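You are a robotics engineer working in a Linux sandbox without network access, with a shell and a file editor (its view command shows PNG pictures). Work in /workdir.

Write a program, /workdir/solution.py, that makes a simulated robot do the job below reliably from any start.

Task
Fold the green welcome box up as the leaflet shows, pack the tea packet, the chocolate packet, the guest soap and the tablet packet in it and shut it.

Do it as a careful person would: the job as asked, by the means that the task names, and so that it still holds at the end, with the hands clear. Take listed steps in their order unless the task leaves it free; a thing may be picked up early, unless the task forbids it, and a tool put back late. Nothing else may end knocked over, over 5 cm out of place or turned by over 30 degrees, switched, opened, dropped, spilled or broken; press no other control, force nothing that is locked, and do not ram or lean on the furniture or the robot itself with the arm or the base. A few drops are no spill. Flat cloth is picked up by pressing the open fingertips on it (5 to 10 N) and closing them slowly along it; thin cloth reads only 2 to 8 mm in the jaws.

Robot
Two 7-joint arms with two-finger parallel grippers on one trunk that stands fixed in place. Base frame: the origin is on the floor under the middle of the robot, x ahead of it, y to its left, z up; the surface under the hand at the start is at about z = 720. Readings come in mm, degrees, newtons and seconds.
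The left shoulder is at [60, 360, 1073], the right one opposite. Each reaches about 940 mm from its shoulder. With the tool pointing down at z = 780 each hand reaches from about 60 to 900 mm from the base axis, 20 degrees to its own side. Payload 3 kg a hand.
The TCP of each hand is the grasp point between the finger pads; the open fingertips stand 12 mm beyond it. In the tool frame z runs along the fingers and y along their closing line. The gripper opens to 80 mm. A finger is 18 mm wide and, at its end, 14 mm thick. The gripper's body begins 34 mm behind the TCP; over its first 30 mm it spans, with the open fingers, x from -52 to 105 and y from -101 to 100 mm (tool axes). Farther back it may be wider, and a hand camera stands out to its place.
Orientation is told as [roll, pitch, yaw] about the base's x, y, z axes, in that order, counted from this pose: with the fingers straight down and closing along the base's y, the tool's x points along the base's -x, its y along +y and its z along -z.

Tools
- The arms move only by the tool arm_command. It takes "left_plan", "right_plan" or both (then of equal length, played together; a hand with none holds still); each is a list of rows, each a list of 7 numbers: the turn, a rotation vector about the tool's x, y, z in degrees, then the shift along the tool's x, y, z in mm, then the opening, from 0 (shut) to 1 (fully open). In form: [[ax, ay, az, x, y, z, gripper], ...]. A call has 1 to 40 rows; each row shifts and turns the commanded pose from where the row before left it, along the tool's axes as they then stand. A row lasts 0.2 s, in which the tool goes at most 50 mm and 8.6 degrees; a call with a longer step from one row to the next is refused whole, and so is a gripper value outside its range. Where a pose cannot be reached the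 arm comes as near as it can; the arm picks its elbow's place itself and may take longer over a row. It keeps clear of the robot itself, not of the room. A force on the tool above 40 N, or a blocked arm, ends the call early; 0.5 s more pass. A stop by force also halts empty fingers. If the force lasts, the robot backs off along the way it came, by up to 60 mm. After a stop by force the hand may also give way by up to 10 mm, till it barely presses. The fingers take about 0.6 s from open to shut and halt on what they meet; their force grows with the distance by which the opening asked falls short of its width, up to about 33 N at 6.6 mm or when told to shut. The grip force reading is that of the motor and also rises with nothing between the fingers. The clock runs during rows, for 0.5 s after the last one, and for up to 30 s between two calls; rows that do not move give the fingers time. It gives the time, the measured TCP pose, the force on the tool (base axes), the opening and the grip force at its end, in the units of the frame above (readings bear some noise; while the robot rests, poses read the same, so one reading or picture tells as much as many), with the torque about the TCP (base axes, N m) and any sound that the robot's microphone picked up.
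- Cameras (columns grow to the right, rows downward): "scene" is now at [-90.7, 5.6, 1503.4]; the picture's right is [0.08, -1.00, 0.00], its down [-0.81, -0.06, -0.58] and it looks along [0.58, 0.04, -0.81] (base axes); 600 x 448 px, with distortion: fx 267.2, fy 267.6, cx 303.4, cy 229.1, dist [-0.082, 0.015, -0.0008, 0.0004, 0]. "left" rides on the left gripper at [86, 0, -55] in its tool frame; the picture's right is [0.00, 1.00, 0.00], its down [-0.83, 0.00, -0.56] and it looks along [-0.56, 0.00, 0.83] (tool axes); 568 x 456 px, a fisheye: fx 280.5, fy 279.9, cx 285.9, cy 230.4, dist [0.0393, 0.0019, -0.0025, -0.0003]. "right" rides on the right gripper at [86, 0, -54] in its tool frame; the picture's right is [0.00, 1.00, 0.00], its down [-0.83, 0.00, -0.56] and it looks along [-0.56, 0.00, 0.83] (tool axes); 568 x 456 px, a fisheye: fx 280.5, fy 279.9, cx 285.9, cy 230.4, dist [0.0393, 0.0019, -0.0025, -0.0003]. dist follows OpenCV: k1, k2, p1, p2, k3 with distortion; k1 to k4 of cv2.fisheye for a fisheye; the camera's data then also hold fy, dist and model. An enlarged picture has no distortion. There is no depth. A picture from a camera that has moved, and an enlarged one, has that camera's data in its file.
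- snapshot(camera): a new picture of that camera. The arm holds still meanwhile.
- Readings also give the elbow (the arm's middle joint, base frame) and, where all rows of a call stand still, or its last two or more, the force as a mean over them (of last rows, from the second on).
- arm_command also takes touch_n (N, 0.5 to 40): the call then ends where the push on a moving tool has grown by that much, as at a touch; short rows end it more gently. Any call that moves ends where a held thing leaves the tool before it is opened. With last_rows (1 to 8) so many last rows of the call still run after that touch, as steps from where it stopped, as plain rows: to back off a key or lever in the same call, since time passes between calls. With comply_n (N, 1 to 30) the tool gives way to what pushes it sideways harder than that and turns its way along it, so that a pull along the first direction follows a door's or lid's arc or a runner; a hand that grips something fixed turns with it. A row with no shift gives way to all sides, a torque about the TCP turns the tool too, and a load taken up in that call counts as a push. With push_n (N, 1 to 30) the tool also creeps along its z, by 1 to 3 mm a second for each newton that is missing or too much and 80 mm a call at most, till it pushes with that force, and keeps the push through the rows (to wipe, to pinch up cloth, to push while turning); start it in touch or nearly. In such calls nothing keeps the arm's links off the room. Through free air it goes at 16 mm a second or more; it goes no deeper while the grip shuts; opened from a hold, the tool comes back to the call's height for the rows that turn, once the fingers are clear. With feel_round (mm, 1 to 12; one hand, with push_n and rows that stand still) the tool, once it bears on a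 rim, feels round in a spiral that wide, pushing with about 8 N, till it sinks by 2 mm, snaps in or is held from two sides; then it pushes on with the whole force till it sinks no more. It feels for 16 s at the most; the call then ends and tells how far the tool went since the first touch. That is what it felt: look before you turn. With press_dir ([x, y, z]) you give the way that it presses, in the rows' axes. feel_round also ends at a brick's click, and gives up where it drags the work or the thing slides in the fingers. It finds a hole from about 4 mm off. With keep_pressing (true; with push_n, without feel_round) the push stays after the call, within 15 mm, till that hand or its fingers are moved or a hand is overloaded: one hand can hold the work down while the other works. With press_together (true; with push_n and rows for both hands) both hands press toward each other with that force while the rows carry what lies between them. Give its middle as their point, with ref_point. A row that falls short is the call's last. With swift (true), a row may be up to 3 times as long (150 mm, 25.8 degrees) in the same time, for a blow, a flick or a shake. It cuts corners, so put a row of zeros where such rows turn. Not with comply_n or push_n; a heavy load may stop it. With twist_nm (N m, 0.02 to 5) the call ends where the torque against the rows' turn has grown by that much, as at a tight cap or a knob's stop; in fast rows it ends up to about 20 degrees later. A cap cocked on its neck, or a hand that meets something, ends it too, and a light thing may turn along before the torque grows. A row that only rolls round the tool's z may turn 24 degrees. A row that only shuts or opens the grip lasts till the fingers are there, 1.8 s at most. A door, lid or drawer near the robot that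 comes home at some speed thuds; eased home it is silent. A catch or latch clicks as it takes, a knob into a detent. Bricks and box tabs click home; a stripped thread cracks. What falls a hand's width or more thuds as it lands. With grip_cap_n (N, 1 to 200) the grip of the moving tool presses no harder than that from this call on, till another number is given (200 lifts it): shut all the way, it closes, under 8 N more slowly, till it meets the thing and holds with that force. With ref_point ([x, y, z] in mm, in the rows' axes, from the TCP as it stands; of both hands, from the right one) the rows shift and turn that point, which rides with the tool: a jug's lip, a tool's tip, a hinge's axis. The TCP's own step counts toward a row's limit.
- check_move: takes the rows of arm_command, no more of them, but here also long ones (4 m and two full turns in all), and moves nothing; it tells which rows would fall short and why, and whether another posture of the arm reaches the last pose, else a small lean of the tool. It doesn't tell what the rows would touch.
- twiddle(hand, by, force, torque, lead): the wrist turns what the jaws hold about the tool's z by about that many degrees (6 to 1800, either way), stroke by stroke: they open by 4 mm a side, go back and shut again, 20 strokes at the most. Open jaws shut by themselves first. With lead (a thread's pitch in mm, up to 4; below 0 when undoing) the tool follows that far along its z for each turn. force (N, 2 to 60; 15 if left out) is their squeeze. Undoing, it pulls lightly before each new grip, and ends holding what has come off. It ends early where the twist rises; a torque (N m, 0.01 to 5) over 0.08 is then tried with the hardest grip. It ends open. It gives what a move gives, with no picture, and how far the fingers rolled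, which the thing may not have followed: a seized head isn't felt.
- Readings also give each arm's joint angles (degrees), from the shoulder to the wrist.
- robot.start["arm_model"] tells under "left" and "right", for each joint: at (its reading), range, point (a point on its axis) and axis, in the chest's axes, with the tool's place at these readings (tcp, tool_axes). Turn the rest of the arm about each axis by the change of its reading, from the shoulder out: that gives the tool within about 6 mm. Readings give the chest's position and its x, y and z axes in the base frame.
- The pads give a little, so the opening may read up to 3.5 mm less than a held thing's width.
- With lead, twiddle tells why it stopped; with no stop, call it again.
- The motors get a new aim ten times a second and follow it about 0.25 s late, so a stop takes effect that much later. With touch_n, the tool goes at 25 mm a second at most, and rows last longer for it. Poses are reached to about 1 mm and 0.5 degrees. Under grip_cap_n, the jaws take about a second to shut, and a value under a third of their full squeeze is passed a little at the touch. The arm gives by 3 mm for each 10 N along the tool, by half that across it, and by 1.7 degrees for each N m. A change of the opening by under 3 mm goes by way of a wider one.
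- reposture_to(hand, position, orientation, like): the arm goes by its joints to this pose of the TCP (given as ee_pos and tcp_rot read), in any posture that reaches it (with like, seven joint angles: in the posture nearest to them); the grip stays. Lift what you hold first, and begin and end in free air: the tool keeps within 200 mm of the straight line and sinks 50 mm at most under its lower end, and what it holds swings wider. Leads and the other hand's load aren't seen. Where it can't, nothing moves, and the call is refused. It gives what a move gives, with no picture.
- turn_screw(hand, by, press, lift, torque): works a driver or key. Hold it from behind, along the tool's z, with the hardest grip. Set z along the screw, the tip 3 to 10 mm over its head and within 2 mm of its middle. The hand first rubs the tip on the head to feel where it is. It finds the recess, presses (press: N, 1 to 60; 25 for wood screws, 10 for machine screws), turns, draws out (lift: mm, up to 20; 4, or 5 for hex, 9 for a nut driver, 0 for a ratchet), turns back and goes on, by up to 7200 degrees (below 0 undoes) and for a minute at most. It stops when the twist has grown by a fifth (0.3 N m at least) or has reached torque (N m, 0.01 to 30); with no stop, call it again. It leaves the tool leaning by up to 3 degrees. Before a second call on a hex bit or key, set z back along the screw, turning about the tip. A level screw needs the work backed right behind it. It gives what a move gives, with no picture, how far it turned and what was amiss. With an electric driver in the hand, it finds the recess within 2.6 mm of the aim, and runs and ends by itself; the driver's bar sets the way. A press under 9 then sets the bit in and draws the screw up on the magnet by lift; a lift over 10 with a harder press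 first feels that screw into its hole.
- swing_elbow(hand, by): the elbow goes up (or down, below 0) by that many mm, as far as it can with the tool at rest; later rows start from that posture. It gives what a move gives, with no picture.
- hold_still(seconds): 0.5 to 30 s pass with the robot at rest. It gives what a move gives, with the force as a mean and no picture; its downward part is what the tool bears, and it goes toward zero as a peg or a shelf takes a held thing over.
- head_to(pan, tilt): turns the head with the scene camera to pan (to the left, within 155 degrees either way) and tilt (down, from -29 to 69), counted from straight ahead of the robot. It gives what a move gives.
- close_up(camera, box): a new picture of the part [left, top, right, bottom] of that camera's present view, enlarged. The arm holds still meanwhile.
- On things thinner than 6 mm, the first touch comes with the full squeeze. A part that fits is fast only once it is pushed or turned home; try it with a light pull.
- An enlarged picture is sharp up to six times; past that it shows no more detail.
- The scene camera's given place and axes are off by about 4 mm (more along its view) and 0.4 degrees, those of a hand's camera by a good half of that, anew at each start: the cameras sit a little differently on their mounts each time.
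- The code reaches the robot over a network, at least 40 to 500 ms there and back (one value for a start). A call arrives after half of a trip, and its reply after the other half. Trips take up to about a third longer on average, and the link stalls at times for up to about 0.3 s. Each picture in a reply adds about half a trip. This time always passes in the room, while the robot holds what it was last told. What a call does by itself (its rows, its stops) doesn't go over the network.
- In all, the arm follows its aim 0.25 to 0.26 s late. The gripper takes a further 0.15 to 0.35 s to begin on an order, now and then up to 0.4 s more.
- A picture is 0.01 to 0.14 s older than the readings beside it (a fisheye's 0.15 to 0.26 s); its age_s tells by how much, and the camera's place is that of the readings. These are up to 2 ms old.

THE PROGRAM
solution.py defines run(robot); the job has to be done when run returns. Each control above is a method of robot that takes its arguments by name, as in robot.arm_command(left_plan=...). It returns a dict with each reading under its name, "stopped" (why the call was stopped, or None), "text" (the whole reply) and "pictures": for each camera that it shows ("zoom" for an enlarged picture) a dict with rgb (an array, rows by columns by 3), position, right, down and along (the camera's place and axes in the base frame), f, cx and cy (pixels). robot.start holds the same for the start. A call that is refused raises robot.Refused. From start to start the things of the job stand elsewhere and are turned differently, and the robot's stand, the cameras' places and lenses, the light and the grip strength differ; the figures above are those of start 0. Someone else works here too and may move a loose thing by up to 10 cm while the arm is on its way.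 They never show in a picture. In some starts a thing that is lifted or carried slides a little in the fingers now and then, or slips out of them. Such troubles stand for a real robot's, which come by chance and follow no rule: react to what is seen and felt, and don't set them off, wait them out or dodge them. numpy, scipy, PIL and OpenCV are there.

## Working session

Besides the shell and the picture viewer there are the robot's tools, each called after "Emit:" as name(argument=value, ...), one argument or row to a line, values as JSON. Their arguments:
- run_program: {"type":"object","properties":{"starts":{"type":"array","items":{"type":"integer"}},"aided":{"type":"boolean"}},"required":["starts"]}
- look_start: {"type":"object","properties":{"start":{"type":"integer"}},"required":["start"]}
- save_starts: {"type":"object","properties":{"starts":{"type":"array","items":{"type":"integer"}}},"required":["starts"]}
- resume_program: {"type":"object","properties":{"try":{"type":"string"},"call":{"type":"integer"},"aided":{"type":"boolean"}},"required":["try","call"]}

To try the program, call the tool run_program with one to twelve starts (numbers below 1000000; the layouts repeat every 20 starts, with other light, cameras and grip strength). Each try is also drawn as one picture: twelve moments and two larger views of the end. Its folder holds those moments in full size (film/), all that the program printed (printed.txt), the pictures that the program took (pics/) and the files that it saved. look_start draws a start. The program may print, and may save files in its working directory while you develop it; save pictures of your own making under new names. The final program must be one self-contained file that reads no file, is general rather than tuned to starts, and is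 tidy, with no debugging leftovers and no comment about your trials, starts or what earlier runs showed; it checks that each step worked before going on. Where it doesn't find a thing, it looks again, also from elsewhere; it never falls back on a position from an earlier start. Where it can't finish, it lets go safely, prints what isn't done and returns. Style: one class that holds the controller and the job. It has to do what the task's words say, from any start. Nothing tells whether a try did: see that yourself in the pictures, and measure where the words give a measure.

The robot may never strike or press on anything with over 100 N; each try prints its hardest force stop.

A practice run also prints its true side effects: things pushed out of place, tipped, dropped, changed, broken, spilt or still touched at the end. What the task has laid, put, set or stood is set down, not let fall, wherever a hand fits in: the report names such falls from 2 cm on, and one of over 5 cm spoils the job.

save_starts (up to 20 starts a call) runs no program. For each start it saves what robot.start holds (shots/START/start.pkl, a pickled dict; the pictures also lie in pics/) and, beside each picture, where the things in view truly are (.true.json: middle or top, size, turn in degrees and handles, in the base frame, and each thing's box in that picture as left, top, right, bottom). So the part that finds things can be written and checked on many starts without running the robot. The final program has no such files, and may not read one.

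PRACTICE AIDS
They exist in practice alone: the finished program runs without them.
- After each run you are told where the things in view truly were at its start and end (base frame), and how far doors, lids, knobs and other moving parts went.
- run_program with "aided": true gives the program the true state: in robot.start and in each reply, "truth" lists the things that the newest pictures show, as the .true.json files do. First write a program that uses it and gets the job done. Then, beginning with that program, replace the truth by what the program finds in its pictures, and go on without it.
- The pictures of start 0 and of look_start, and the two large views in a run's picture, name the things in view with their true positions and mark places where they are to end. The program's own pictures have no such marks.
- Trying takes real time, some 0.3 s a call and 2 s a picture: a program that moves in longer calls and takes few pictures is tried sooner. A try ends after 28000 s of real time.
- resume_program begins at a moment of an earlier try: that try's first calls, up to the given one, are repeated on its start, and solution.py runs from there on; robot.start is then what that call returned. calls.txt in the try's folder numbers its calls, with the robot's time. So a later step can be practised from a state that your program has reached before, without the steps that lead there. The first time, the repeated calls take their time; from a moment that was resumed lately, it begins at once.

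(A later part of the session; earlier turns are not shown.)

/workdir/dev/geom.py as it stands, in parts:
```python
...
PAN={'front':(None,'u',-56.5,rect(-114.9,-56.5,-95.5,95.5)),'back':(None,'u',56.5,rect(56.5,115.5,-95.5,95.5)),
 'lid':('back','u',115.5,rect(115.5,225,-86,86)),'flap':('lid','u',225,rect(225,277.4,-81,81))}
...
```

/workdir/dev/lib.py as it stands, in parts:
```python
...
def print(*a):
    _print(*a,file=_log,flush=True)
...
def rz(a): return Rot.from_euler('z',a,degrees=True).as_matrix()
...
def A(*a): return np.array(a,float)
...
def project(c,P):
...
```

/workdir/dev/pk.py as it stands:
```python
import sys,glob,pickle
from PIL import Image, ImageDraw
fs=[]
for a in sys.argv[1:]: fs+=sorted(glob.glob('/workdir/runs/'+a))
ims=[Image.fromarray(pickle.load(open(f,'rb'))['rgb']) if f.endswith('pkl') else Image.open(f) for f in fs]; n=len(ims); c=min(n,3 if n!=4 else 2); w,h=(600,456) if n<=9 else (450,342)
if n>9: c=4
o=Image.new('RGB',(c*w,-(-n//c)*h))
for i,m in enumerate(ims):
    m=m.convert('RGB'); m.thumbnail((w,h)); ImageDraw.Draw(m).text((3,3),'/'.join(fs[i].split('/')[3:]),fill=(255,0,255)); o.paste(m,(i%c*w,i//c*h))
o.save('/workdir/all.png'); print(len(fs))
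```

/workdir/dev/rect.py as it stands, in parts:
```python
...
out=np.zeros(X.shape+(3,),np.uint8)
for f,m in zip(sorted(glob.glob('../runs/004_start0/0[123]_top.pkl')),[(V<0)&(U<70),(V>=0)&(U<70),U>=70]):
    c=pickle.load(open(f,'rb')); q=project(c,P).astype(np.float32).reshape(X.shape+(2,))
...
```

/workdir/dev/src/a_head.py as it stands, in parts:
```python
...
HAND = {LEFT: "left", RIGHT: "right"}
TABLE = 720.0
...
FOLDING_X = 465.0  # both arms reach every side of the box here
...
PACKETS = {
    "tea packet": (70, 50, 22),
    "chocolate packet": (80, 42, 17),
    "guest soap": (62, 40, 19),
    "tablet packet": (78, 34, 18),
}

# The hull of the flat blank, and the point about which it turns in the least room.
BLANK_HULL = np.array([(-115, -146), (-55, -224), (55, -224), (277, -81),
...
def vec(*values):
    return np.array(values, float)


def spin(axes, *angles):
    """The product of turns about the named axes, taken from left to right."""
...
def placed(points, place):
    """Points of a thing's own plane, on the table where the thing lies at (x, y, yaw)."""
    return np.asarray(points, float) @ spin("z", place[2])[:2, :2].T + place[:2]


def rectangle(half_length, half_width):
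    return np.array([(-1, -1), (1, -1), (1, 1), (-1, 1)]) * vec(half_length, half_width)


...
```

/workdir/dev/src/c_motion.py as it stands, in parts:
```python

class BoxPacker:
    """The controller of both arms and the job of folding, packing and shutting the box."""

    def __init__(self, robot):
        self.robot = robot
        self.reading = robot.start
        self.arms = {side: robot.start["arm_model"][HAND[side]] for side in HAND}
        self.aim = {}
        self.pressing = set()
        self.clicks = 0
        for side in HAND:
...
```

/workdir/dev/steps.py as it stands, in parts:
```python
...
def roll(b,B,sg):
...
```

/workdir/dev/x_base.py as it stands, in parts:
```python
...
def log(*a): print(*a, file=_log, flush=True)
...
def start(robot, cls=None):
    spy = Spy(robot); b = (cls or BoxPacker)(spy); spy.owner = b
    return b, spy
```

View /workdir/all.png

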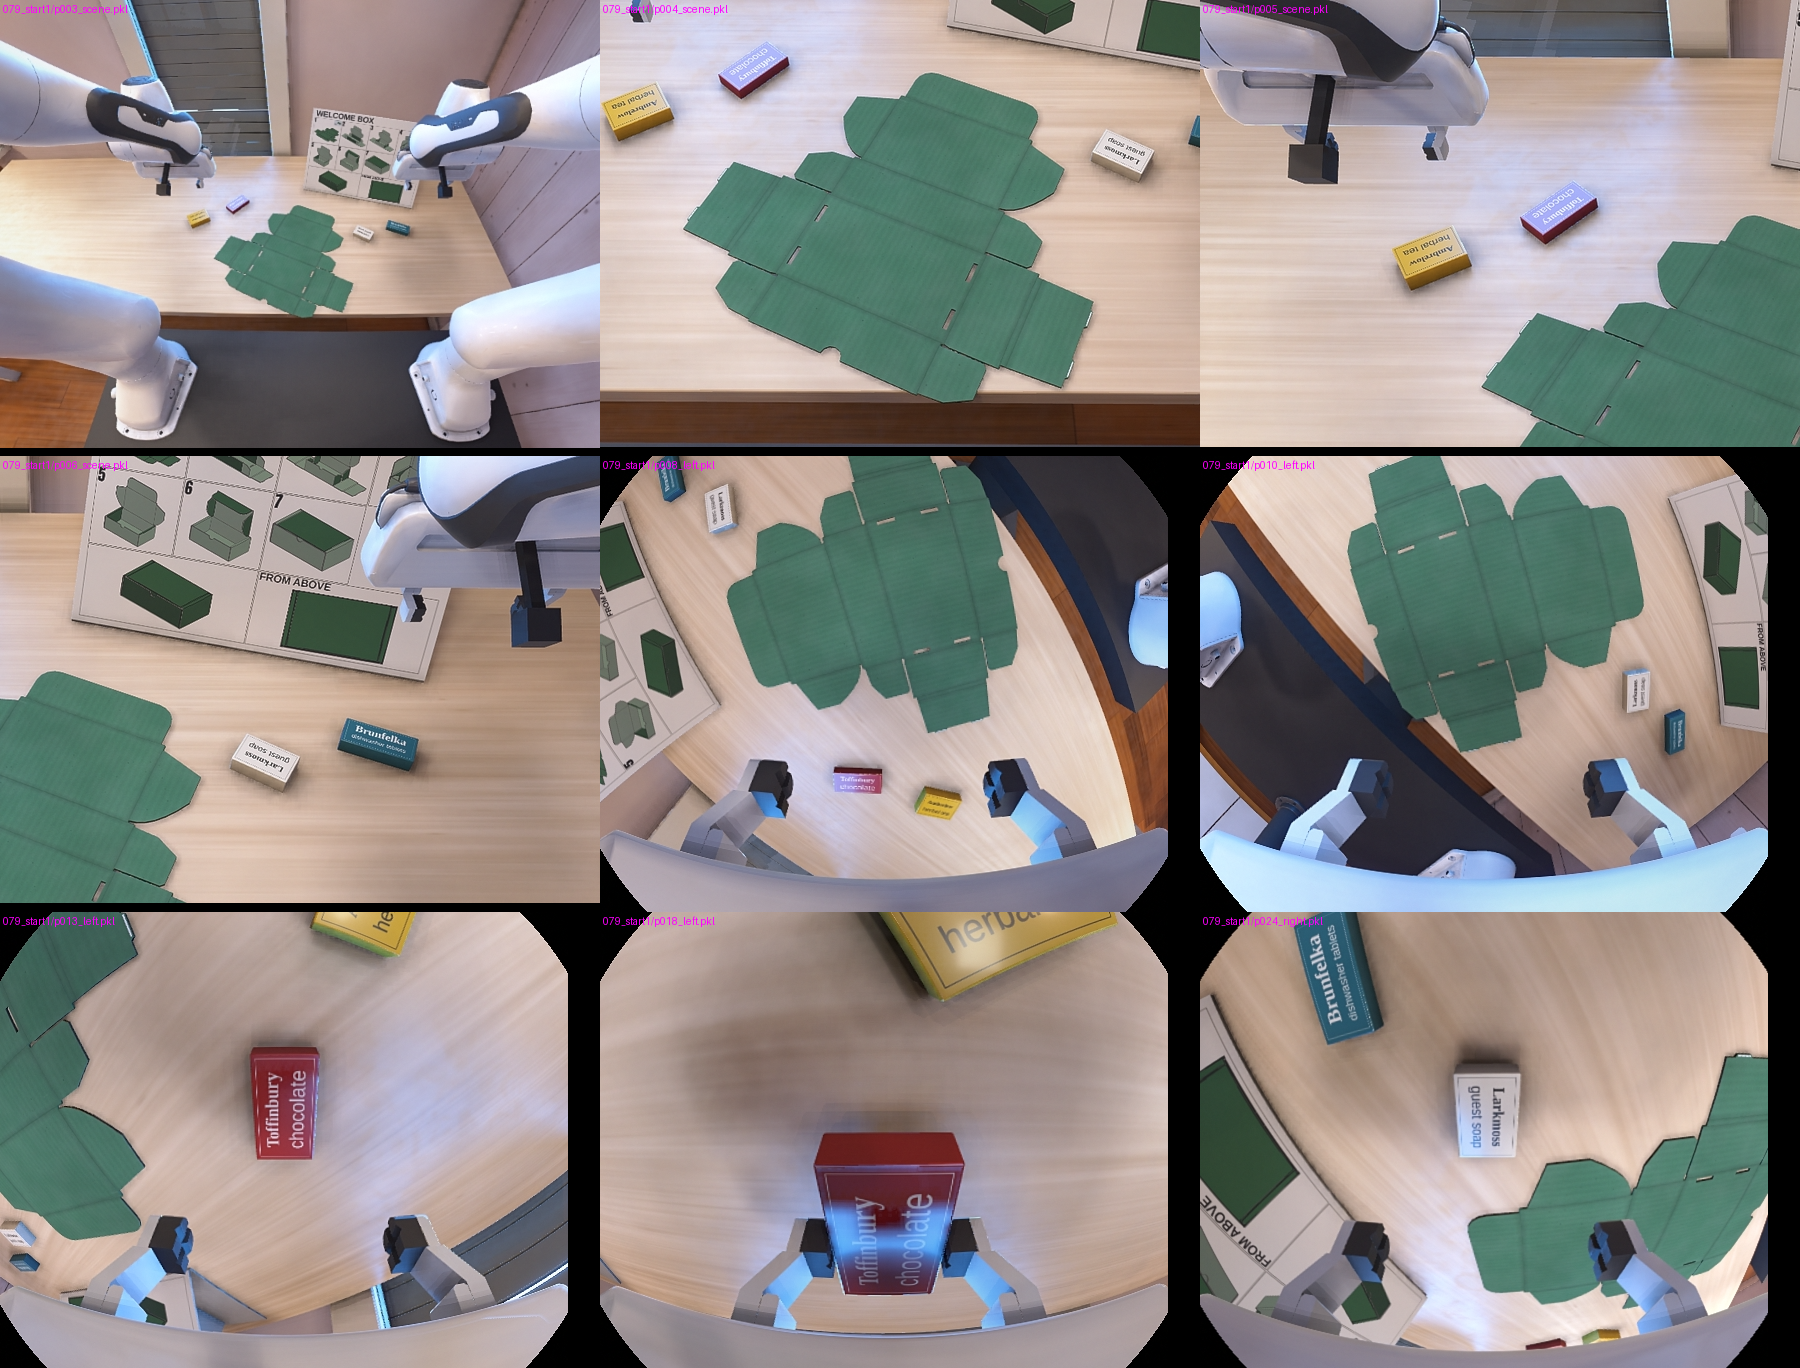

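```bash
cd /workdir/dev; cat > t17.py <<'E'
import pickle,numpy as np,cv2
from PIL import Image
o=np.zeros((5*270,4*450,3),np.uint8)
for n in range(20):
    s=pickle.load(open(f'/workdir/shots/{n}/start.pkl','rb')); im=s['pictures']['scene']['rgb'][130:330,130:463]
    o[n//4*270:n//4*270+270,n%4*450:n%4*450+450]=cv2.resize(im,(450,270),interpolation=cv2.INTER_CUBIC)
Image.fromarray(o).save('/workdir/all.png')
p=pickle.load(open('/workdir/runs/079_start1/p008_left.pkl','rb')); print({k:v for k,v in p.items() if k not in('rgb','truth','reading')}); print(p['truth'][:3])
E
python3 t17.py
```

```text
{'position': array([ 413.6,   47.6, 1100.2]), 'right': array([-0.7672,  0.6414,  0.0019]), 'down': array([0.6055, 0.7231, 0.3324]), 'along': array([ 0.2119,  0.2561, -0.9431]), 'f': 280.5, 'cx': 285.9, 'cy': 230.4, 'fy': 279.9, 'dist': array([ 0.0393,  0.0019, -0.0025, -0.0003]), 'model': 'fisheye', 'age_s': 0.205, 'cam': 'left', 'who': '_run_module_as_main._run_code', 'place': array([361.,  70., -24.]), 'bends': {}}
[{'name': 'green welcome box', 'centre': [361.0, 70.0, 721.0], 'size': [196.0, 113.0, 3.0], 'yaw': -114.0, 'tilt': 0, 'foot_top_z': [720.0, 723.0]}, {'name': 'tea packet', 'centre': [567.0, 378.0, 731.0], 'size': [70.0, 50.0, 22.0], 'yaw': 121.0, 'tilt': 0, 'foot_top_z': [720.0, 742.0]}, {'name': 'green welcome box inside', 'top': [364.0, 68.0, 723.0], 'size': [152.0, 86.0], 'yaw': -114.0}]
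```

View /workdir/all.png

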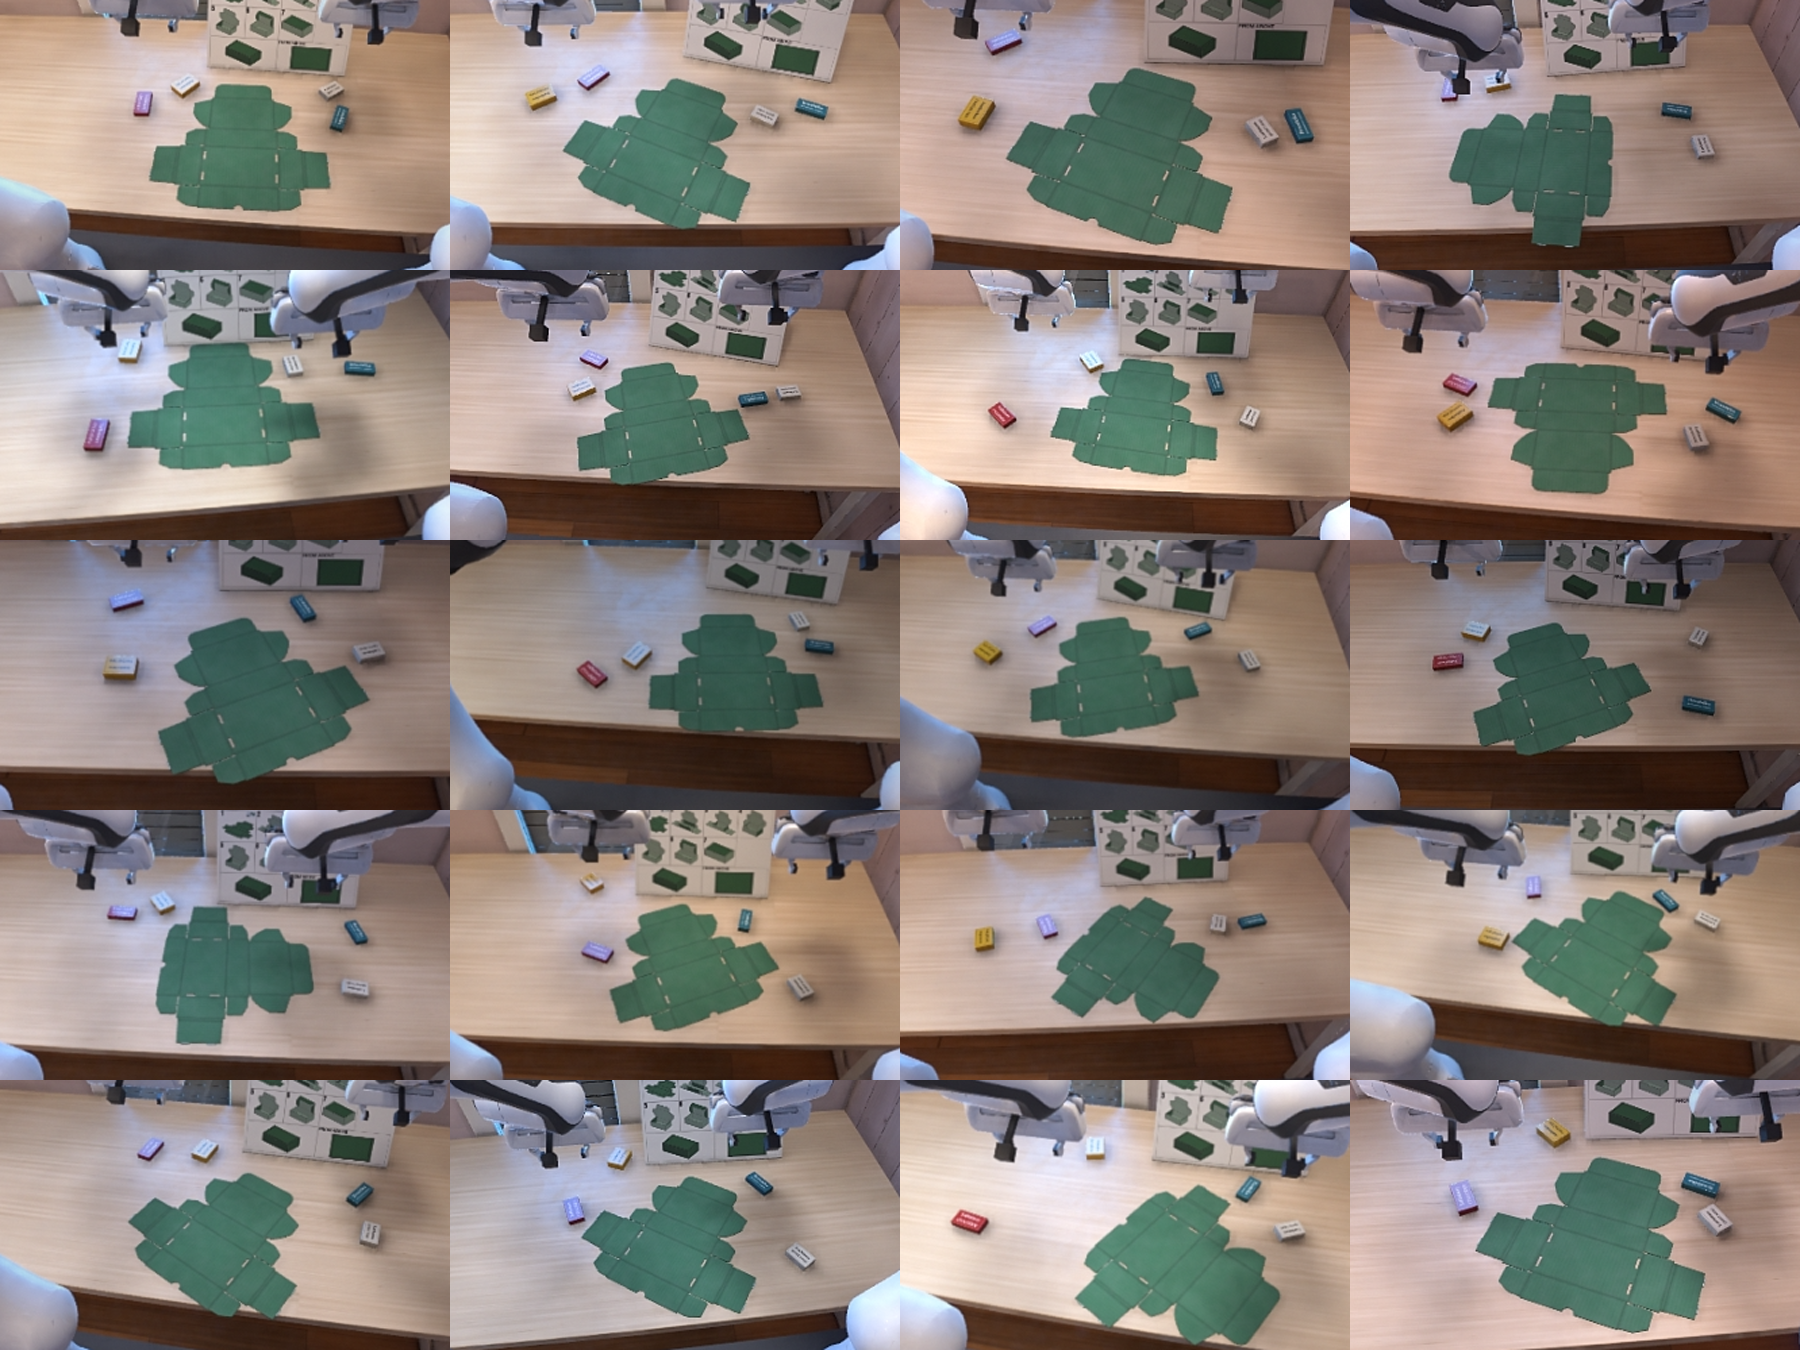

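```bash
cd /workdir/dev; cat > t18.py <<'E'
import pickle,glob,numpy as np,cv2
from lib import *
from geom import PAN
from PIL import Image
S=3; U,V=np.meshgrid(np.arange(-130,290,1/S),np.arange(0,235,1/S))
acc=[]
for f in sorted(glob.glob('/workdir/runs/079_*/p0[01]*_left.pkl')):
    p=pickle.load(open(f,'rb'))
    if p['position'][2]<1050: continue
    x,y,yaw=p['place']
    for sv in (1,-1):
        P=np.stack([U,sv*V,0*U+3],-1).reshape(-1,3)@rz(yaw).T+A(x,y,720)
        q=project(p,P).reshape(*U.shape,2).astype(np.float32)
        im=cv2.remap(p['rgb'],q,None,cv2.INTER_CUBIC).astype(np.float32); ok=(q[...,1]>2)&(q[...,1]<300)
        g=np.clip((im[...,1]-im[...,0])/(im[...,1]+im[...,0]+1)/.12,0,1)
        if acc:
            w=np.eye(2,3,dtype=np.float32); _,w=cv2.findTransformECC(ref,g,w,cv2.MOTION_EUCLIDEAN,(3,50,1e-5),ok.astype(np.uint8),15)
            im=cv2.warpAffine(im,w,U.shape[::-1],flags=cv2.WARP_INVERSE_MAP+1); ok=cv2.warpAffine(ok.astype(np.uint8),w,U.shape[::-1],flags=cv2.WARP_INVERSE_MAP)>0; ws.append(w)
        else: ref=g; ws=[np.eye(2,3)]
        im[~ok]=np.nan; acc.append(im)
m=np.nan_to_num(np.nanmean(acc,0)); w=np.mean(ws,0); m=cv2.warpAffine(m,w,U.shape[::-1]); print=__builtins__.print; print(len(acc),w)
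m=np.clip(m*1.15,0,255).astype(np.uint8)
for k,(_,_,_,P) in PAN.items(): cv2.polylines(m,[np.int32((np.array(P)+(130,0))*S)],True,(255,0,255),1)
for u in range(-120,290,20): cv2.line(m,((u+130)*S,690),((u+130)*S,705),(0,0,0)); cv2.putText(m,str(u),((u+130)*S-12,685),0,.35,(0,0,0))
for v in range(0,235,20): cv2.line(m,(1245,v*S),(1260,v*S),(0,0,0)); cv2.putText(m,str(v),(1220,v*S+4),0,.35,(0,0,0))
Image.fromarray(m).save('/workdir/all.png')
E
python3 t18.py 2>&1 | tail -3
```

```text
16 [[ 1.   0.  -6.8]
 [-0.   1.   0.5]]
```

View /workdir/all.png

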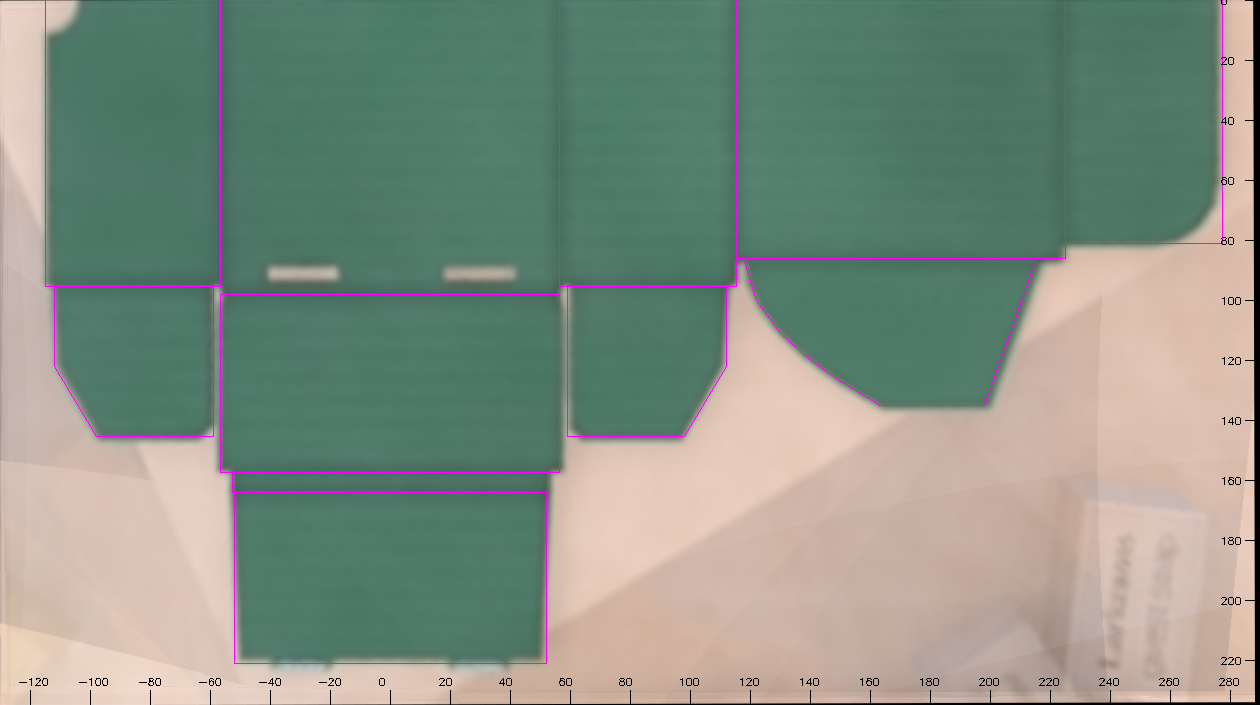

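```bash
cd /workdir/dev; ls ../runs/0[2-7]*/[0-9][0-9]_*.pkl | sed 's|../runs/||; s|_start0/|:|; s|.pkl||' | tr '\n' ' '; python3 pk.py '04[1-9]*/[0-9][0-9]_*.pkl' '05*/[0-9][0-9]_*.pkl' '06[3-9]*/[0-9][0-9]_end.pkl' '07[568]*/[0-9][0-9]_end.pkl'
```

```text
020:01_fail 021:01_fail 023:01_fail 025:01_fail 026:01_fail 050:01_shut 050:02_open 051:01_open 052:01_brace 055:01_l 055:02_lz 055:03_sc 055:04_r 055:05_l2 055:06_lz2 056:01_end 057:01_end 058:01_p 059:01_end 060:01_end 061:01_end 062:01_end 063:01_end 064:01_end 065:01_end 066:01_end 067:01_end 068:01_wing 068:02_end 070:01_packed 070:02_end 072:01_packed 072:02_end 073:01_end 074:01_end 075:01_end 076:01_end 078:01_end 23
```

View /workdir/all.png

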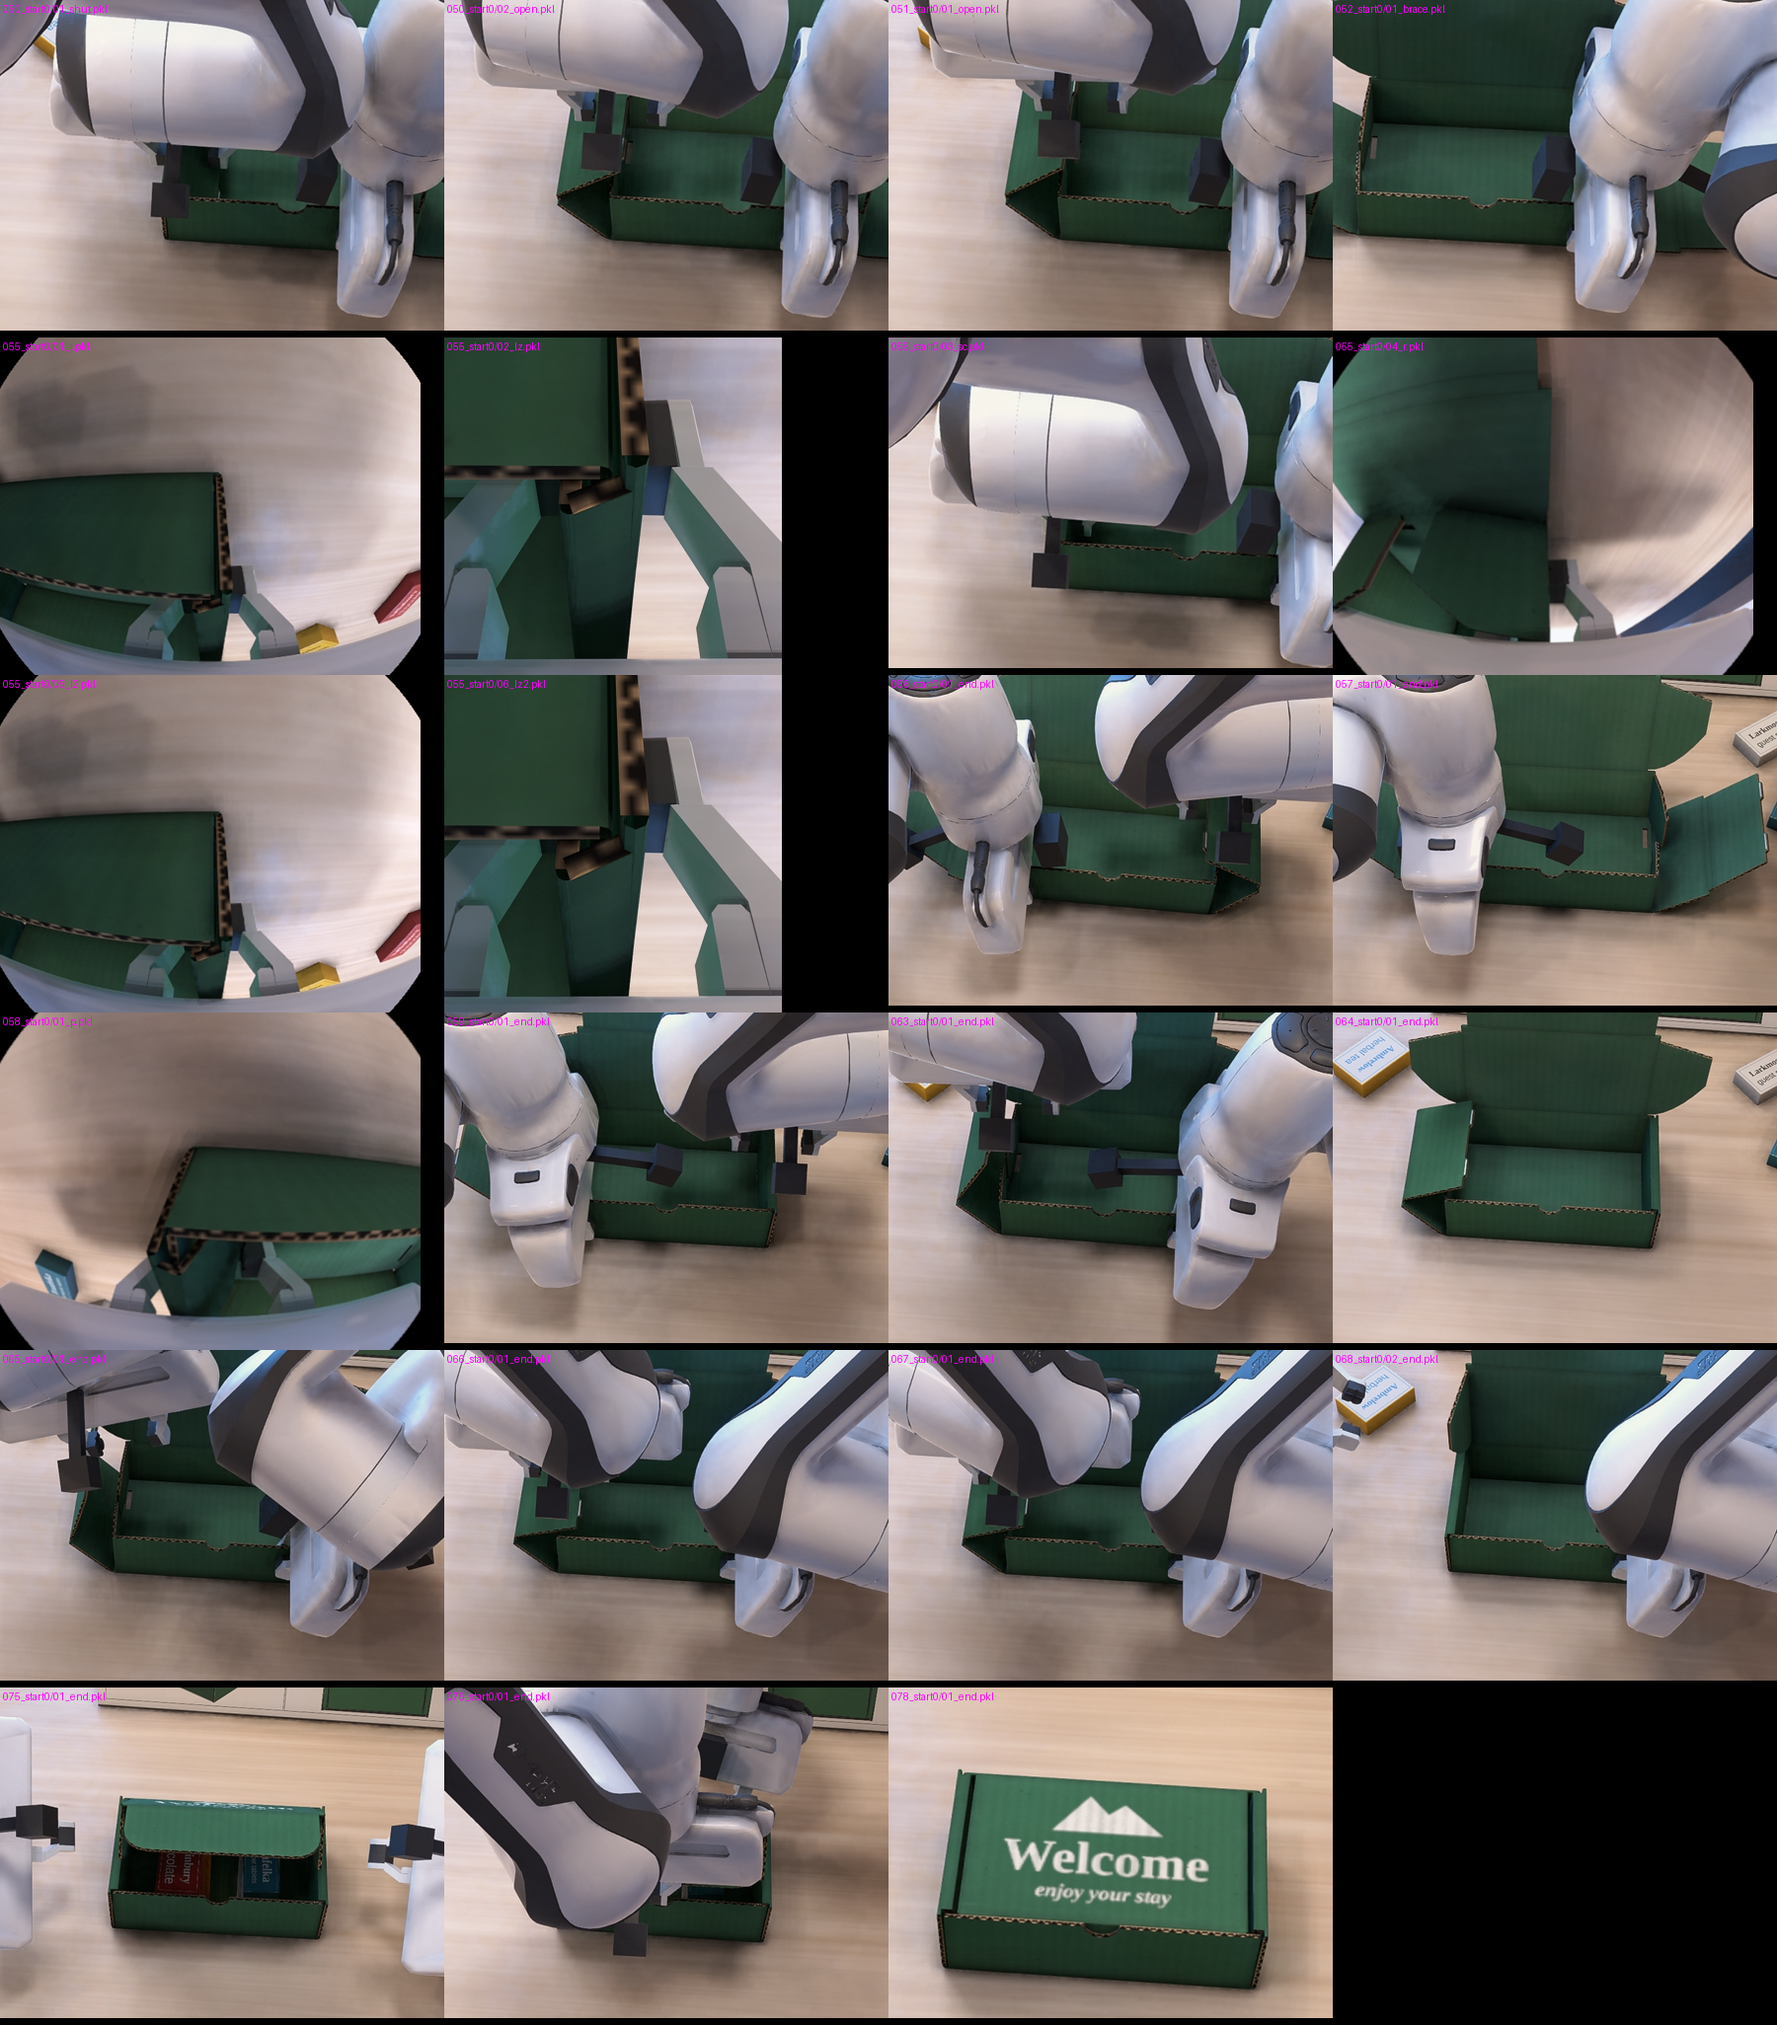

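```bash
cd /workdir/dev; python3 - <<'E'
import re
s=open('src/a_head.py').read()
s=s.replace('''# The hull of the flat blank,''','''# The colour of each packet as a range of (hue, saturation, value); the soap has none.
TINTS = {
    "tea packet": ((18, 150, 50), (32, 255, 255)),
    "chocolate packet": ((150, 110, 30), (184, 255, 255)),
    "tablet packet": ((88, 110, 30), (103, 255, 255)),
}

# The panels of the blank: parent, hinge (u for the middle ones, v for those at the sides) and
# outline (the left half for the middle ones).
MIDDLE_PANELS = {
    "bottom": (None, 0, [(-56.5, 98.3), (56.5, 98.3)]),
    "front": ("bottom", -56.5, [(-104, 0), (-107, 8), (-114.9, 11), (-114.9, 95), (-56.5, 95)]),
    "back": ("bottom", 56.5, [(56.5, 95), (115.5, 95)]),
    "lid": ("back", 115.5, [(115.5, 87), (225, 87)]),
    "flap": ("lid", 225, [(225, 81), (255, 81), (266, 78), (274, 70), (277, 59)]),
}
SIDE_PANELS = {
    "front ear": ("front", 95, [(-59.5, 95), (-59.5, 146), (-98, 146), (-112, 122), (-112, 95)]),
    "back ear": ("back", 95, [(59.5, 95), (59.5, 146), (98, 146), (112, 122), (112, 95)]),
    "wing": ("lid", 87, [(118, 87), (122, 100), (130, 111), (145, 124), (163, 135), (199, 135), (217, 87)]),
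    "outer": ("bottom", 98.3, [(-56.5, 98.3), (-56.5, 157.4), (56.5, 157.4), (56.5, 98.3)]),
    "top": ("outer", 157.4, [(-52.5, 157.4), (-52.5, 164.2), (52.5, 164.2), (52.5, 157.4)]),
    "inner": ("top", 164.2, [(-52.5, 164.2), (-50.5, 219.2), (50.5, 219.2), (52.5, 164.2)]),
}

# What is not green on a panel: height over it, outline and how much green is left there.
LID_PRINT = [(-2, [(162, -33), (139, 13), (162, 33)], 0), (-2, [(170, -58), (170, 58), (186, 58), (186, -58)], 0.5)]
CONTENTS = [(40, [(-42, -58), (-42, 58), (36, 58), (36, -58)], 0.3)]

# The hull of the flat blank,''')
s=s.replace('''

class BoxPacker:''','''
@@HELPERS@@

class BoxPacker:''')
a,b=s.split('@@HELPERS@@') if '@@HELPERS@@' in s else (s,'')
open('src/a_head.py','w').write(a)
E
cat > src/b_pictures.py <<'E'

def list_panels():
    """All panels, parents first: parent, hinge axis and offset, outline and which edges are cut."""
    panels = {}
    for name, (parent, hinge, half) in MIDDLE_PANELS.items():
        panels[name] = parent, 0, hinge, np.vstack([half, np.array(half[::-1]) * (1, -1)])
    for side in HAND:
        for name, (parent, hinge, outline) in SIDE_PANELS.items():
            parent = (parent, side) if parent in SIDE_PANELS else parent
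            panels[name, side] = parent, 1, hinge * side, np.array(outline) * (1, side)
    for name, (parent, axis, hinge, outline) in panels.items():
        cut = np.ones(len(outline), bool)
        for other, (other_parent, other_axis, other_hinge, _) in panels.items():
            if name in (other, other_parent) and other_parent:
                on_hinge = outline[:, other_axis] == other_hinge
                cut &= ~(on_hinge & np.roll(on_hinge, -1))
        panels[name] = parent, axis, hinge, outline, cut
    return panels


PANELS = list_panels()
CREASES = list(PANELS)[1:]


def project(picture, points):
    """The pixels at which a picture without distortion shows these points."""
    local = (points - picture["position"]) @ np.transpose([picture[axis] for axis in ("right", "down", "along")])
    return local[..., :2] / np.maximum(local[..., 2:], 1) * picture["f"] + (picture["cx"], picture["cy"])


def corrected(picture, error):
    """The picture with its camera shifted by error[:3] and turned by error[3:] about the folding place."""
    turn, pivot = spin("xyz", *error[3:]), vec(FOLDING_X, 0, TABLE)
    return dict(picture, position=pivot + error[:3] + turn @ (picture["position"] - pivot),
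                **{axis: turn @ picture[axis] for axis in ("right", "down", "along")})


def overhead(picture, place, reach, height=0, cell=2):
    """The picture redrawn as a map of a level square about a place, and the (x, y) of its cells."""
    ticks = np.arange(-reach, reach + 1, cell)
    spots = placed(np.dstack(np.meshgrid(ticks, ticks, indexing="ij")), place)
    pixels = project(picture, np.dstack([spots, np.full(spots.shape[:2], TABLE + height)]))
    return cv2.remap(picture["rgb"], np.float32(pixels), None, cv2.INTER_LINEAR, None, cv2.BORDER_REPLICATE), spots


def greenness(rgb):
    red, green, blue = np.float32(rgb).transpose(2, 0, 1)
    return np.clip(np.minimum((green - red) / (green + red + 12) / 0.1 - 0.2,
                              (green - blue) / (green + blue + 12) / 0.06 + 0.5), 0, 1)


def tinted(rgb, name):
    hsv = cv2.cvtColor(rgb, cv2.COLOR_RGB2HSV)
    hsv[..., 0][hsv[..., 0] < 5] += 180
    return np.float32(cv2.inRange(hsv, *TINTS[name]) > 0)


def panel_frames(place, bends):
    """For each panel, the turn and the shift that take its flat outline into the base frame."""
    frames = {None: (spin("z", place[2]), vec(*place[:2], TABLE + 1.5))}
    for name, (parent, axis, hinge, _, _) in PANELS.items():
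        turn = spin("yx"[axis], bends.get(name, 0) * np.sign(hinge) * (-1, 1)[axis])
        pivot = np.eye(3)[axis] * hinge
        above, origin = frames[parent]
        frames[name] = above @ turn, above @ (pivot - turn @ pivot) + origin
    return frames


def draw_box(picture, place, bends, packed=False, zoom=2):
    """How green each pixel of the picture would be with the box at this place and bent like this."""
    frames = panel_frames(place, bends)
    layers = []
    for name, (_, _, _, outline, cut) in PANELS.items():
        turn, origin = frames[name]
        facing = np.sign((picture["position"] - origin) @ turn[:, 2])
        middle = outline @ turn[:, :2].T + origin
        near, far = middle + 1.5 * facing * turn[:, 2], middle - 1.5 * facing * turn[:, 2]
        edges = np.stack([near, far, np.roll(far, -1, 0), np.roll(near, -1, 0)], 1)
        shapes = [(edges[~cut], 1), (edges[cut], 0.15), (near[None], 1)]
        marks = LID_PRINT if name == "lid" else CONTENTS if name == "bottom" and packed else []
        shapes += [(np.array([[(u, v, height) for u, v in mark]]) @ turn.T + origin, green)
                   for height, mark, green in marks if height * facing > 0]
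        layers.append((((near - picture["position"]) @ picture["along"]).min(), shapes))
    canvas = np.zeros(np.int32(zoom * np.array(picture["rgb"].shape[:2])), np.uint8)
    for _, shapes in sorted(layers, key=lambda layer: -layer[0]):
        for polygons, green in shapes:
            pixels = np.rint(((project(picture, polygons) + 0.5) * zoom - 0.5) * 16).astype(np.int32)
            cv2.fillPoly(canvas, list(pixels), int(255 * green), shift=4)
    return canvas


def mismatch(picture, drawing, scale):
    """The difference between a drawing and the picture's green, blurred to a scale."""
    size = picture["green"].shape[1] // scale, picture["green"].shape[0] // scale
    drawn, seen, counts = (cv2.resize(image, size, interpolation=cv2.INTER_AREA)
                           for image in (drawing, picture["green"], picture["counts"]))
    return cv2.GaussianBlur((drawn / np.float32(255) - seen) * counts, (0, 0), 1).ravel() * scale ** 1.5


def fit(residual, start, nudges, stiffness=0.0, scales=(8, 4, 2)):
    """Gauss-Newton from coarse to fine; stiffness holds each value toward its start."""
    values = np.array(start, float)
    springs = np.diag(np.broadcast_to(stiffness, values.shape) ** 2)
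    for scale in scales:
        for _ in range(5):
            now = residual(values, scale)
            slopes = np.array([residual(values + nudge, scale) - residual(values - nudge, scale)
                               for nudge in np.diag(nudges) * scale / 2]) / (np.array(nudges)[:, None] * scale)
            change = -np.linalg.lstsq(slopes @ slopes.T + springs, slopes @ now + springs @ (values - start))[0]
            change /= max(1, np.abs(change / nudges).max() / scale / 4)
            values = min((values + share * change for share in (0, 0.4, 1, 2)),
                         key=lambda trial: np.sum(residual(trial, scale) ** 2) + (trial - start) @ springs @ (trial - start))
            if np.abs(change / nudges).max() < 0.1 * scale:
                break
    return values


def match_packet(picture, name, spot, reach, allowed):
    """The score and the place of the best match for a packet's top within reach of a spot."""
    length, width, height = PACKETS[name]
    best = 0, None
    for yaw in range(0, 180, 4):
        view, spots = overhead(picture, vec(*spot[:2], yaw), reach + 50, height)
        colours = cv2.GaussianBlur(np.log(np.float32(view) + 20), (0, 0), 0.6)
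        score = 1
        for axis, (apart, long) in enumerate(((length, width), (width, length))):
            contrast = np.minimum(np.linalg.norm(np.gradient(colours, axis=axis), axis=2), 0.15) / 0.15
            line = cv2.blur(contrast, (long // 2, 1)[::1 - 2 * axis])
            score = score * np.roll(line, apart // 4, axis) * np.roll(line, apart // 4 - apart // 2, axis)
        shares = {other: cv2.blur(tinted(view, other), (width // 2 + 8, length // 2 + 8)) for other in TINTS}
        own = np.minimum(shares.pop(name) / 0.1, 1) if name in TINTS else 1
        foreign = sum(shares.values()) + cv2.blur(greenness(view), (width // 2, length // 2)) / 3
        score = (np.maximum(score, 0) ** 0.25 * own * np.maximum(1 - 5 * foreign, 0) * allowed(spots))[25:-25, 25:-25]
        row, column = np.unravel_index(score.argmax(), score.shape)
        if score[row, column] > best[0]:
            best = score[row, column], vec(*spots[row + 25, column + 25], yaw)
    return best

E
cat > vt.py <<'E'
import glob,pickle,time,sys
exec(''.join(open(f).read() for f in sorted(glob.glob('/workdir/dev/src/*.py'))))
from PIL import Image
np.set_printoptions(precision=1,suppress=True,linewidth=200)
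def load(f): 
    p=pickle.load(open(f,'rb')); p['green']=greenness(p['rgb']); p['counts']=np.ones_like(p['green']); return p
def show(ims,c=3,name='all'):
    n=len(ims); o=np.zeros((-(-n//c)*456,c*600,3),np.uint8)
    for i,m in enumerate(ims): m=m[:456,:600]; o[i//c*456:i//c*456+m.shape[0],i%c*600:i%c*600+m.shape[1]]=m
    Image.fromarray(o).save(f'/workdir/{name}.png')
def over(p,place,bends,packed=False):
    d=draw_box(p,place,bends,packed,1); e=cv2.Canny(d,50,100)>0; m=p['rgb'].copy(); m[e]=(255,0,255); return m
def mark(m,p,name,place,col=(255,0,255)):
    l,w,h=PACKETS[name]; q=project(p,np.c_[placed(rectangle(l/2,w/2),place),np.full(4,720+h)]); cv2.polylines(m,[np.int32(q*16)],True,col,1,16,4)
E
head -c 0 src/a_head.py; tail -5 src/a_head.py; head -4 src/c_motion.py
cat > t19.py <<'E'
exec(open('/workdir/dev/vt.py').read())
ims=[]
for n in (1,7,12,18):
    p=load(f'/workdir/runs/079_start{n}/p004_scene.pkl'); t0=time.time(); P=p['place']
    a=fit(lambda v,s:mismatch(p,draw_box(p,v,{}),s),P,(1,1,.3)); t1=time.time()
    e=fit(lambda v,s:mismatch(p,draw_box(corrected(p,v),P,{}),s),np.zeros(6),(1,1,1,.3,.3,.3),(0,0,0,5,5,5)); 
    print(n,P,a,e,'%.1f %.1f'%(t1-t0,time.time()-t1),np.sum(mismatch(p,draw_box(p,a,{}),2)**2),np.sum(mismatch(p,draw_box(corrected(p,e),P,{}),2)**2))
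    ims.append(over(corrected(p,e),P,{}))
    for k,c in ((5,(620,300)),(6,(620,-260))):
        q=corrected(load(f'/workdir/runs/079_start{n}/p00{k}_scene.pkl'),e); m=q['rgb'].copy()
        for name in PACKETS:
            t0=time.time(); s,pl=match_packet(q,name,vec(*c),220,lambda s:1)
            tr=[t for t in q['truth'] if t['name']==name]
            if s>.1: print('   ',k,name,'%.2f'%s,pl,tr and (tr[0]['centre'],tr[0]['yaw']%180),'%.1fs'%(time.time()-t0)); mark(m,q,name,pl)
        ims.append(m)
show(ims)
E
python3 t19.py
```

```text
def overlap(first, second):
    """Whether two convex outlines share some area."""
    return cv2.intersectConvexConvex(np.float32(first), np.float32(second))[0] > 1


class BoxPacker:
    """The controller of both arms and the job of folding, packing and shutting the box."""Traceback (most recent call last):
  File "/workdir/dev/t19.py", line 1, in <module>
    exec(open('/workdir/dev/vt.py').read())
    ~~~~^^^^^^^^^^^^^^^^^^^^^^^^^^^^^^^^^^^
  File "<string>", line 2, in <module>
  File "<string>", line 170, in <module>
  File "<string>", line 162, in list_panels
ValueError: too many values to unpack (expected 4)
```

```bash
cd /workdir/dev; python3 - <<'E'
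s=open('src/b_pictures.py').read()
s=s.replace("for other, (other_parent, other_axis, other_hinge, _) in panels.items():","for other, (other_parent, other_axis, other_hinge, *_) in panels.items():")
open('src/b_pictures.py','w').write(s)
E
python3 t19.py
```

```text
1 [361.  70. -24.] [357.9  69.3 -24.3] [ 5.5  1.2 -3.2 -0.7 -0.4  0.1] 0.3 0.4 8337.347 8158.541
    5 tea packet 0.86 [565.2 374.  124. ] ([567.0, 378.0, 731.0], 121.0) 0.7s
    5 chocolate packet 0.66 [615.8 235.6 116. ] ([639.0, 247.0, 728.0], 138.0) 0.7s
    5 guest soap 0.64 [705.5 553.4  16. ] ([503.0, -205.0, 729.0], 59.0) 0.7s
    6 guest soap 0.91 [ 502.4 -203.7   60. ] ([503.0, -205.0, 729.0], 59.0) 0.6s
    6 tablet packet 0.99 [ 529.5 -329.1   68. ] ([530.0, -331.0, 729.0], 68.0) 0.6s
7 [641.  92. 182.] [633.5  83.4 181.6] [ 5.9  7.1  2.1  0.1 -0.6  0.4] 0.2 0.8 11982.026 11559.701
    5 tea packet 0.97 [538.8 378.8 144. ] ([540.0, 380.0, 731.0], 142.0) 0.6s
    5 chocolate packet 0.98 [645.2 399.8  68. ] ([645.0, 400.0, 728.0], 69.0) 0.6s
    5 guest soap 0.70 [706.6 559.2  20. ] ([526.0, -193.0, 729.0], 14.0) 0.6s
    6 guest soap 0.92 [ 525.8 -192.1   12. ] ([526.0, -193.0, 729.0], 14.0) 0.6s
    6 tablet packet 0.97 [ 616.1 -269.4   56. ] ([615.0, -268.0, 729.0], 58.0) 0.6s
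12 [517.  94. -89.] [527.  104.9 -88.9] [ -6.2 -10.5  -5.8   0.1   0.7  -0. ] 0.3 0.9 13181.983 12514.831
    5 tea packet 0.58 [736.3 238.6  36. ] ([739.0, 242.0, 731.0], 36.0) 0.6s
    5 chocolate packet 0.84 [698.  357.3  88. ] ([695.0, 355.0, 728.0], 87.0) 0.6s
    5 guest soap 0.68 [716.5 567.1  20. ] ([454.0, -287.0, 729.0], 80.0) 0.6s
    6 guest soap 0.92 [ 453.1 -285.4   80. ] ([454.0, -287.0, 729.0], 80.0) 0.7s
    6 tablet packet 0.99 [ 645.9 -321.2   16. ] ([648.0, -322.0, 729.0], 17.0) 0.7s
18 [479.  52. 239.] [475.4  53.9 238.6] [ 5.3 -1.9 -2.6  0.2  0.4  0.5] 0.3 0.8 712.87274 491.15744
    5 tea packet 0.57 [753.3 269.   12. ] ([775.0, 272.0, 731.0], 12.0) 0.6s
    5 chocolate packet 0.99 [464.5 512.2  80. ] ([467.0, 513.0, 728.0], 79.0) 0.7s
    5 guest soap 0.68 [702.1 559.7  20. ] ([573.0, -247.0, 729.0], 114.0) 0.7s
    6 guest soap 0.96 [ 574.5 -244.3  116. ] ([573.0, -247.0, 729.0], 114.0) 0.7s
    6 tablet packet 0.97 [ 693.5 -147.3  152. ] ([694.0, -150.0, 729.0], 153.0) 0.7s
```

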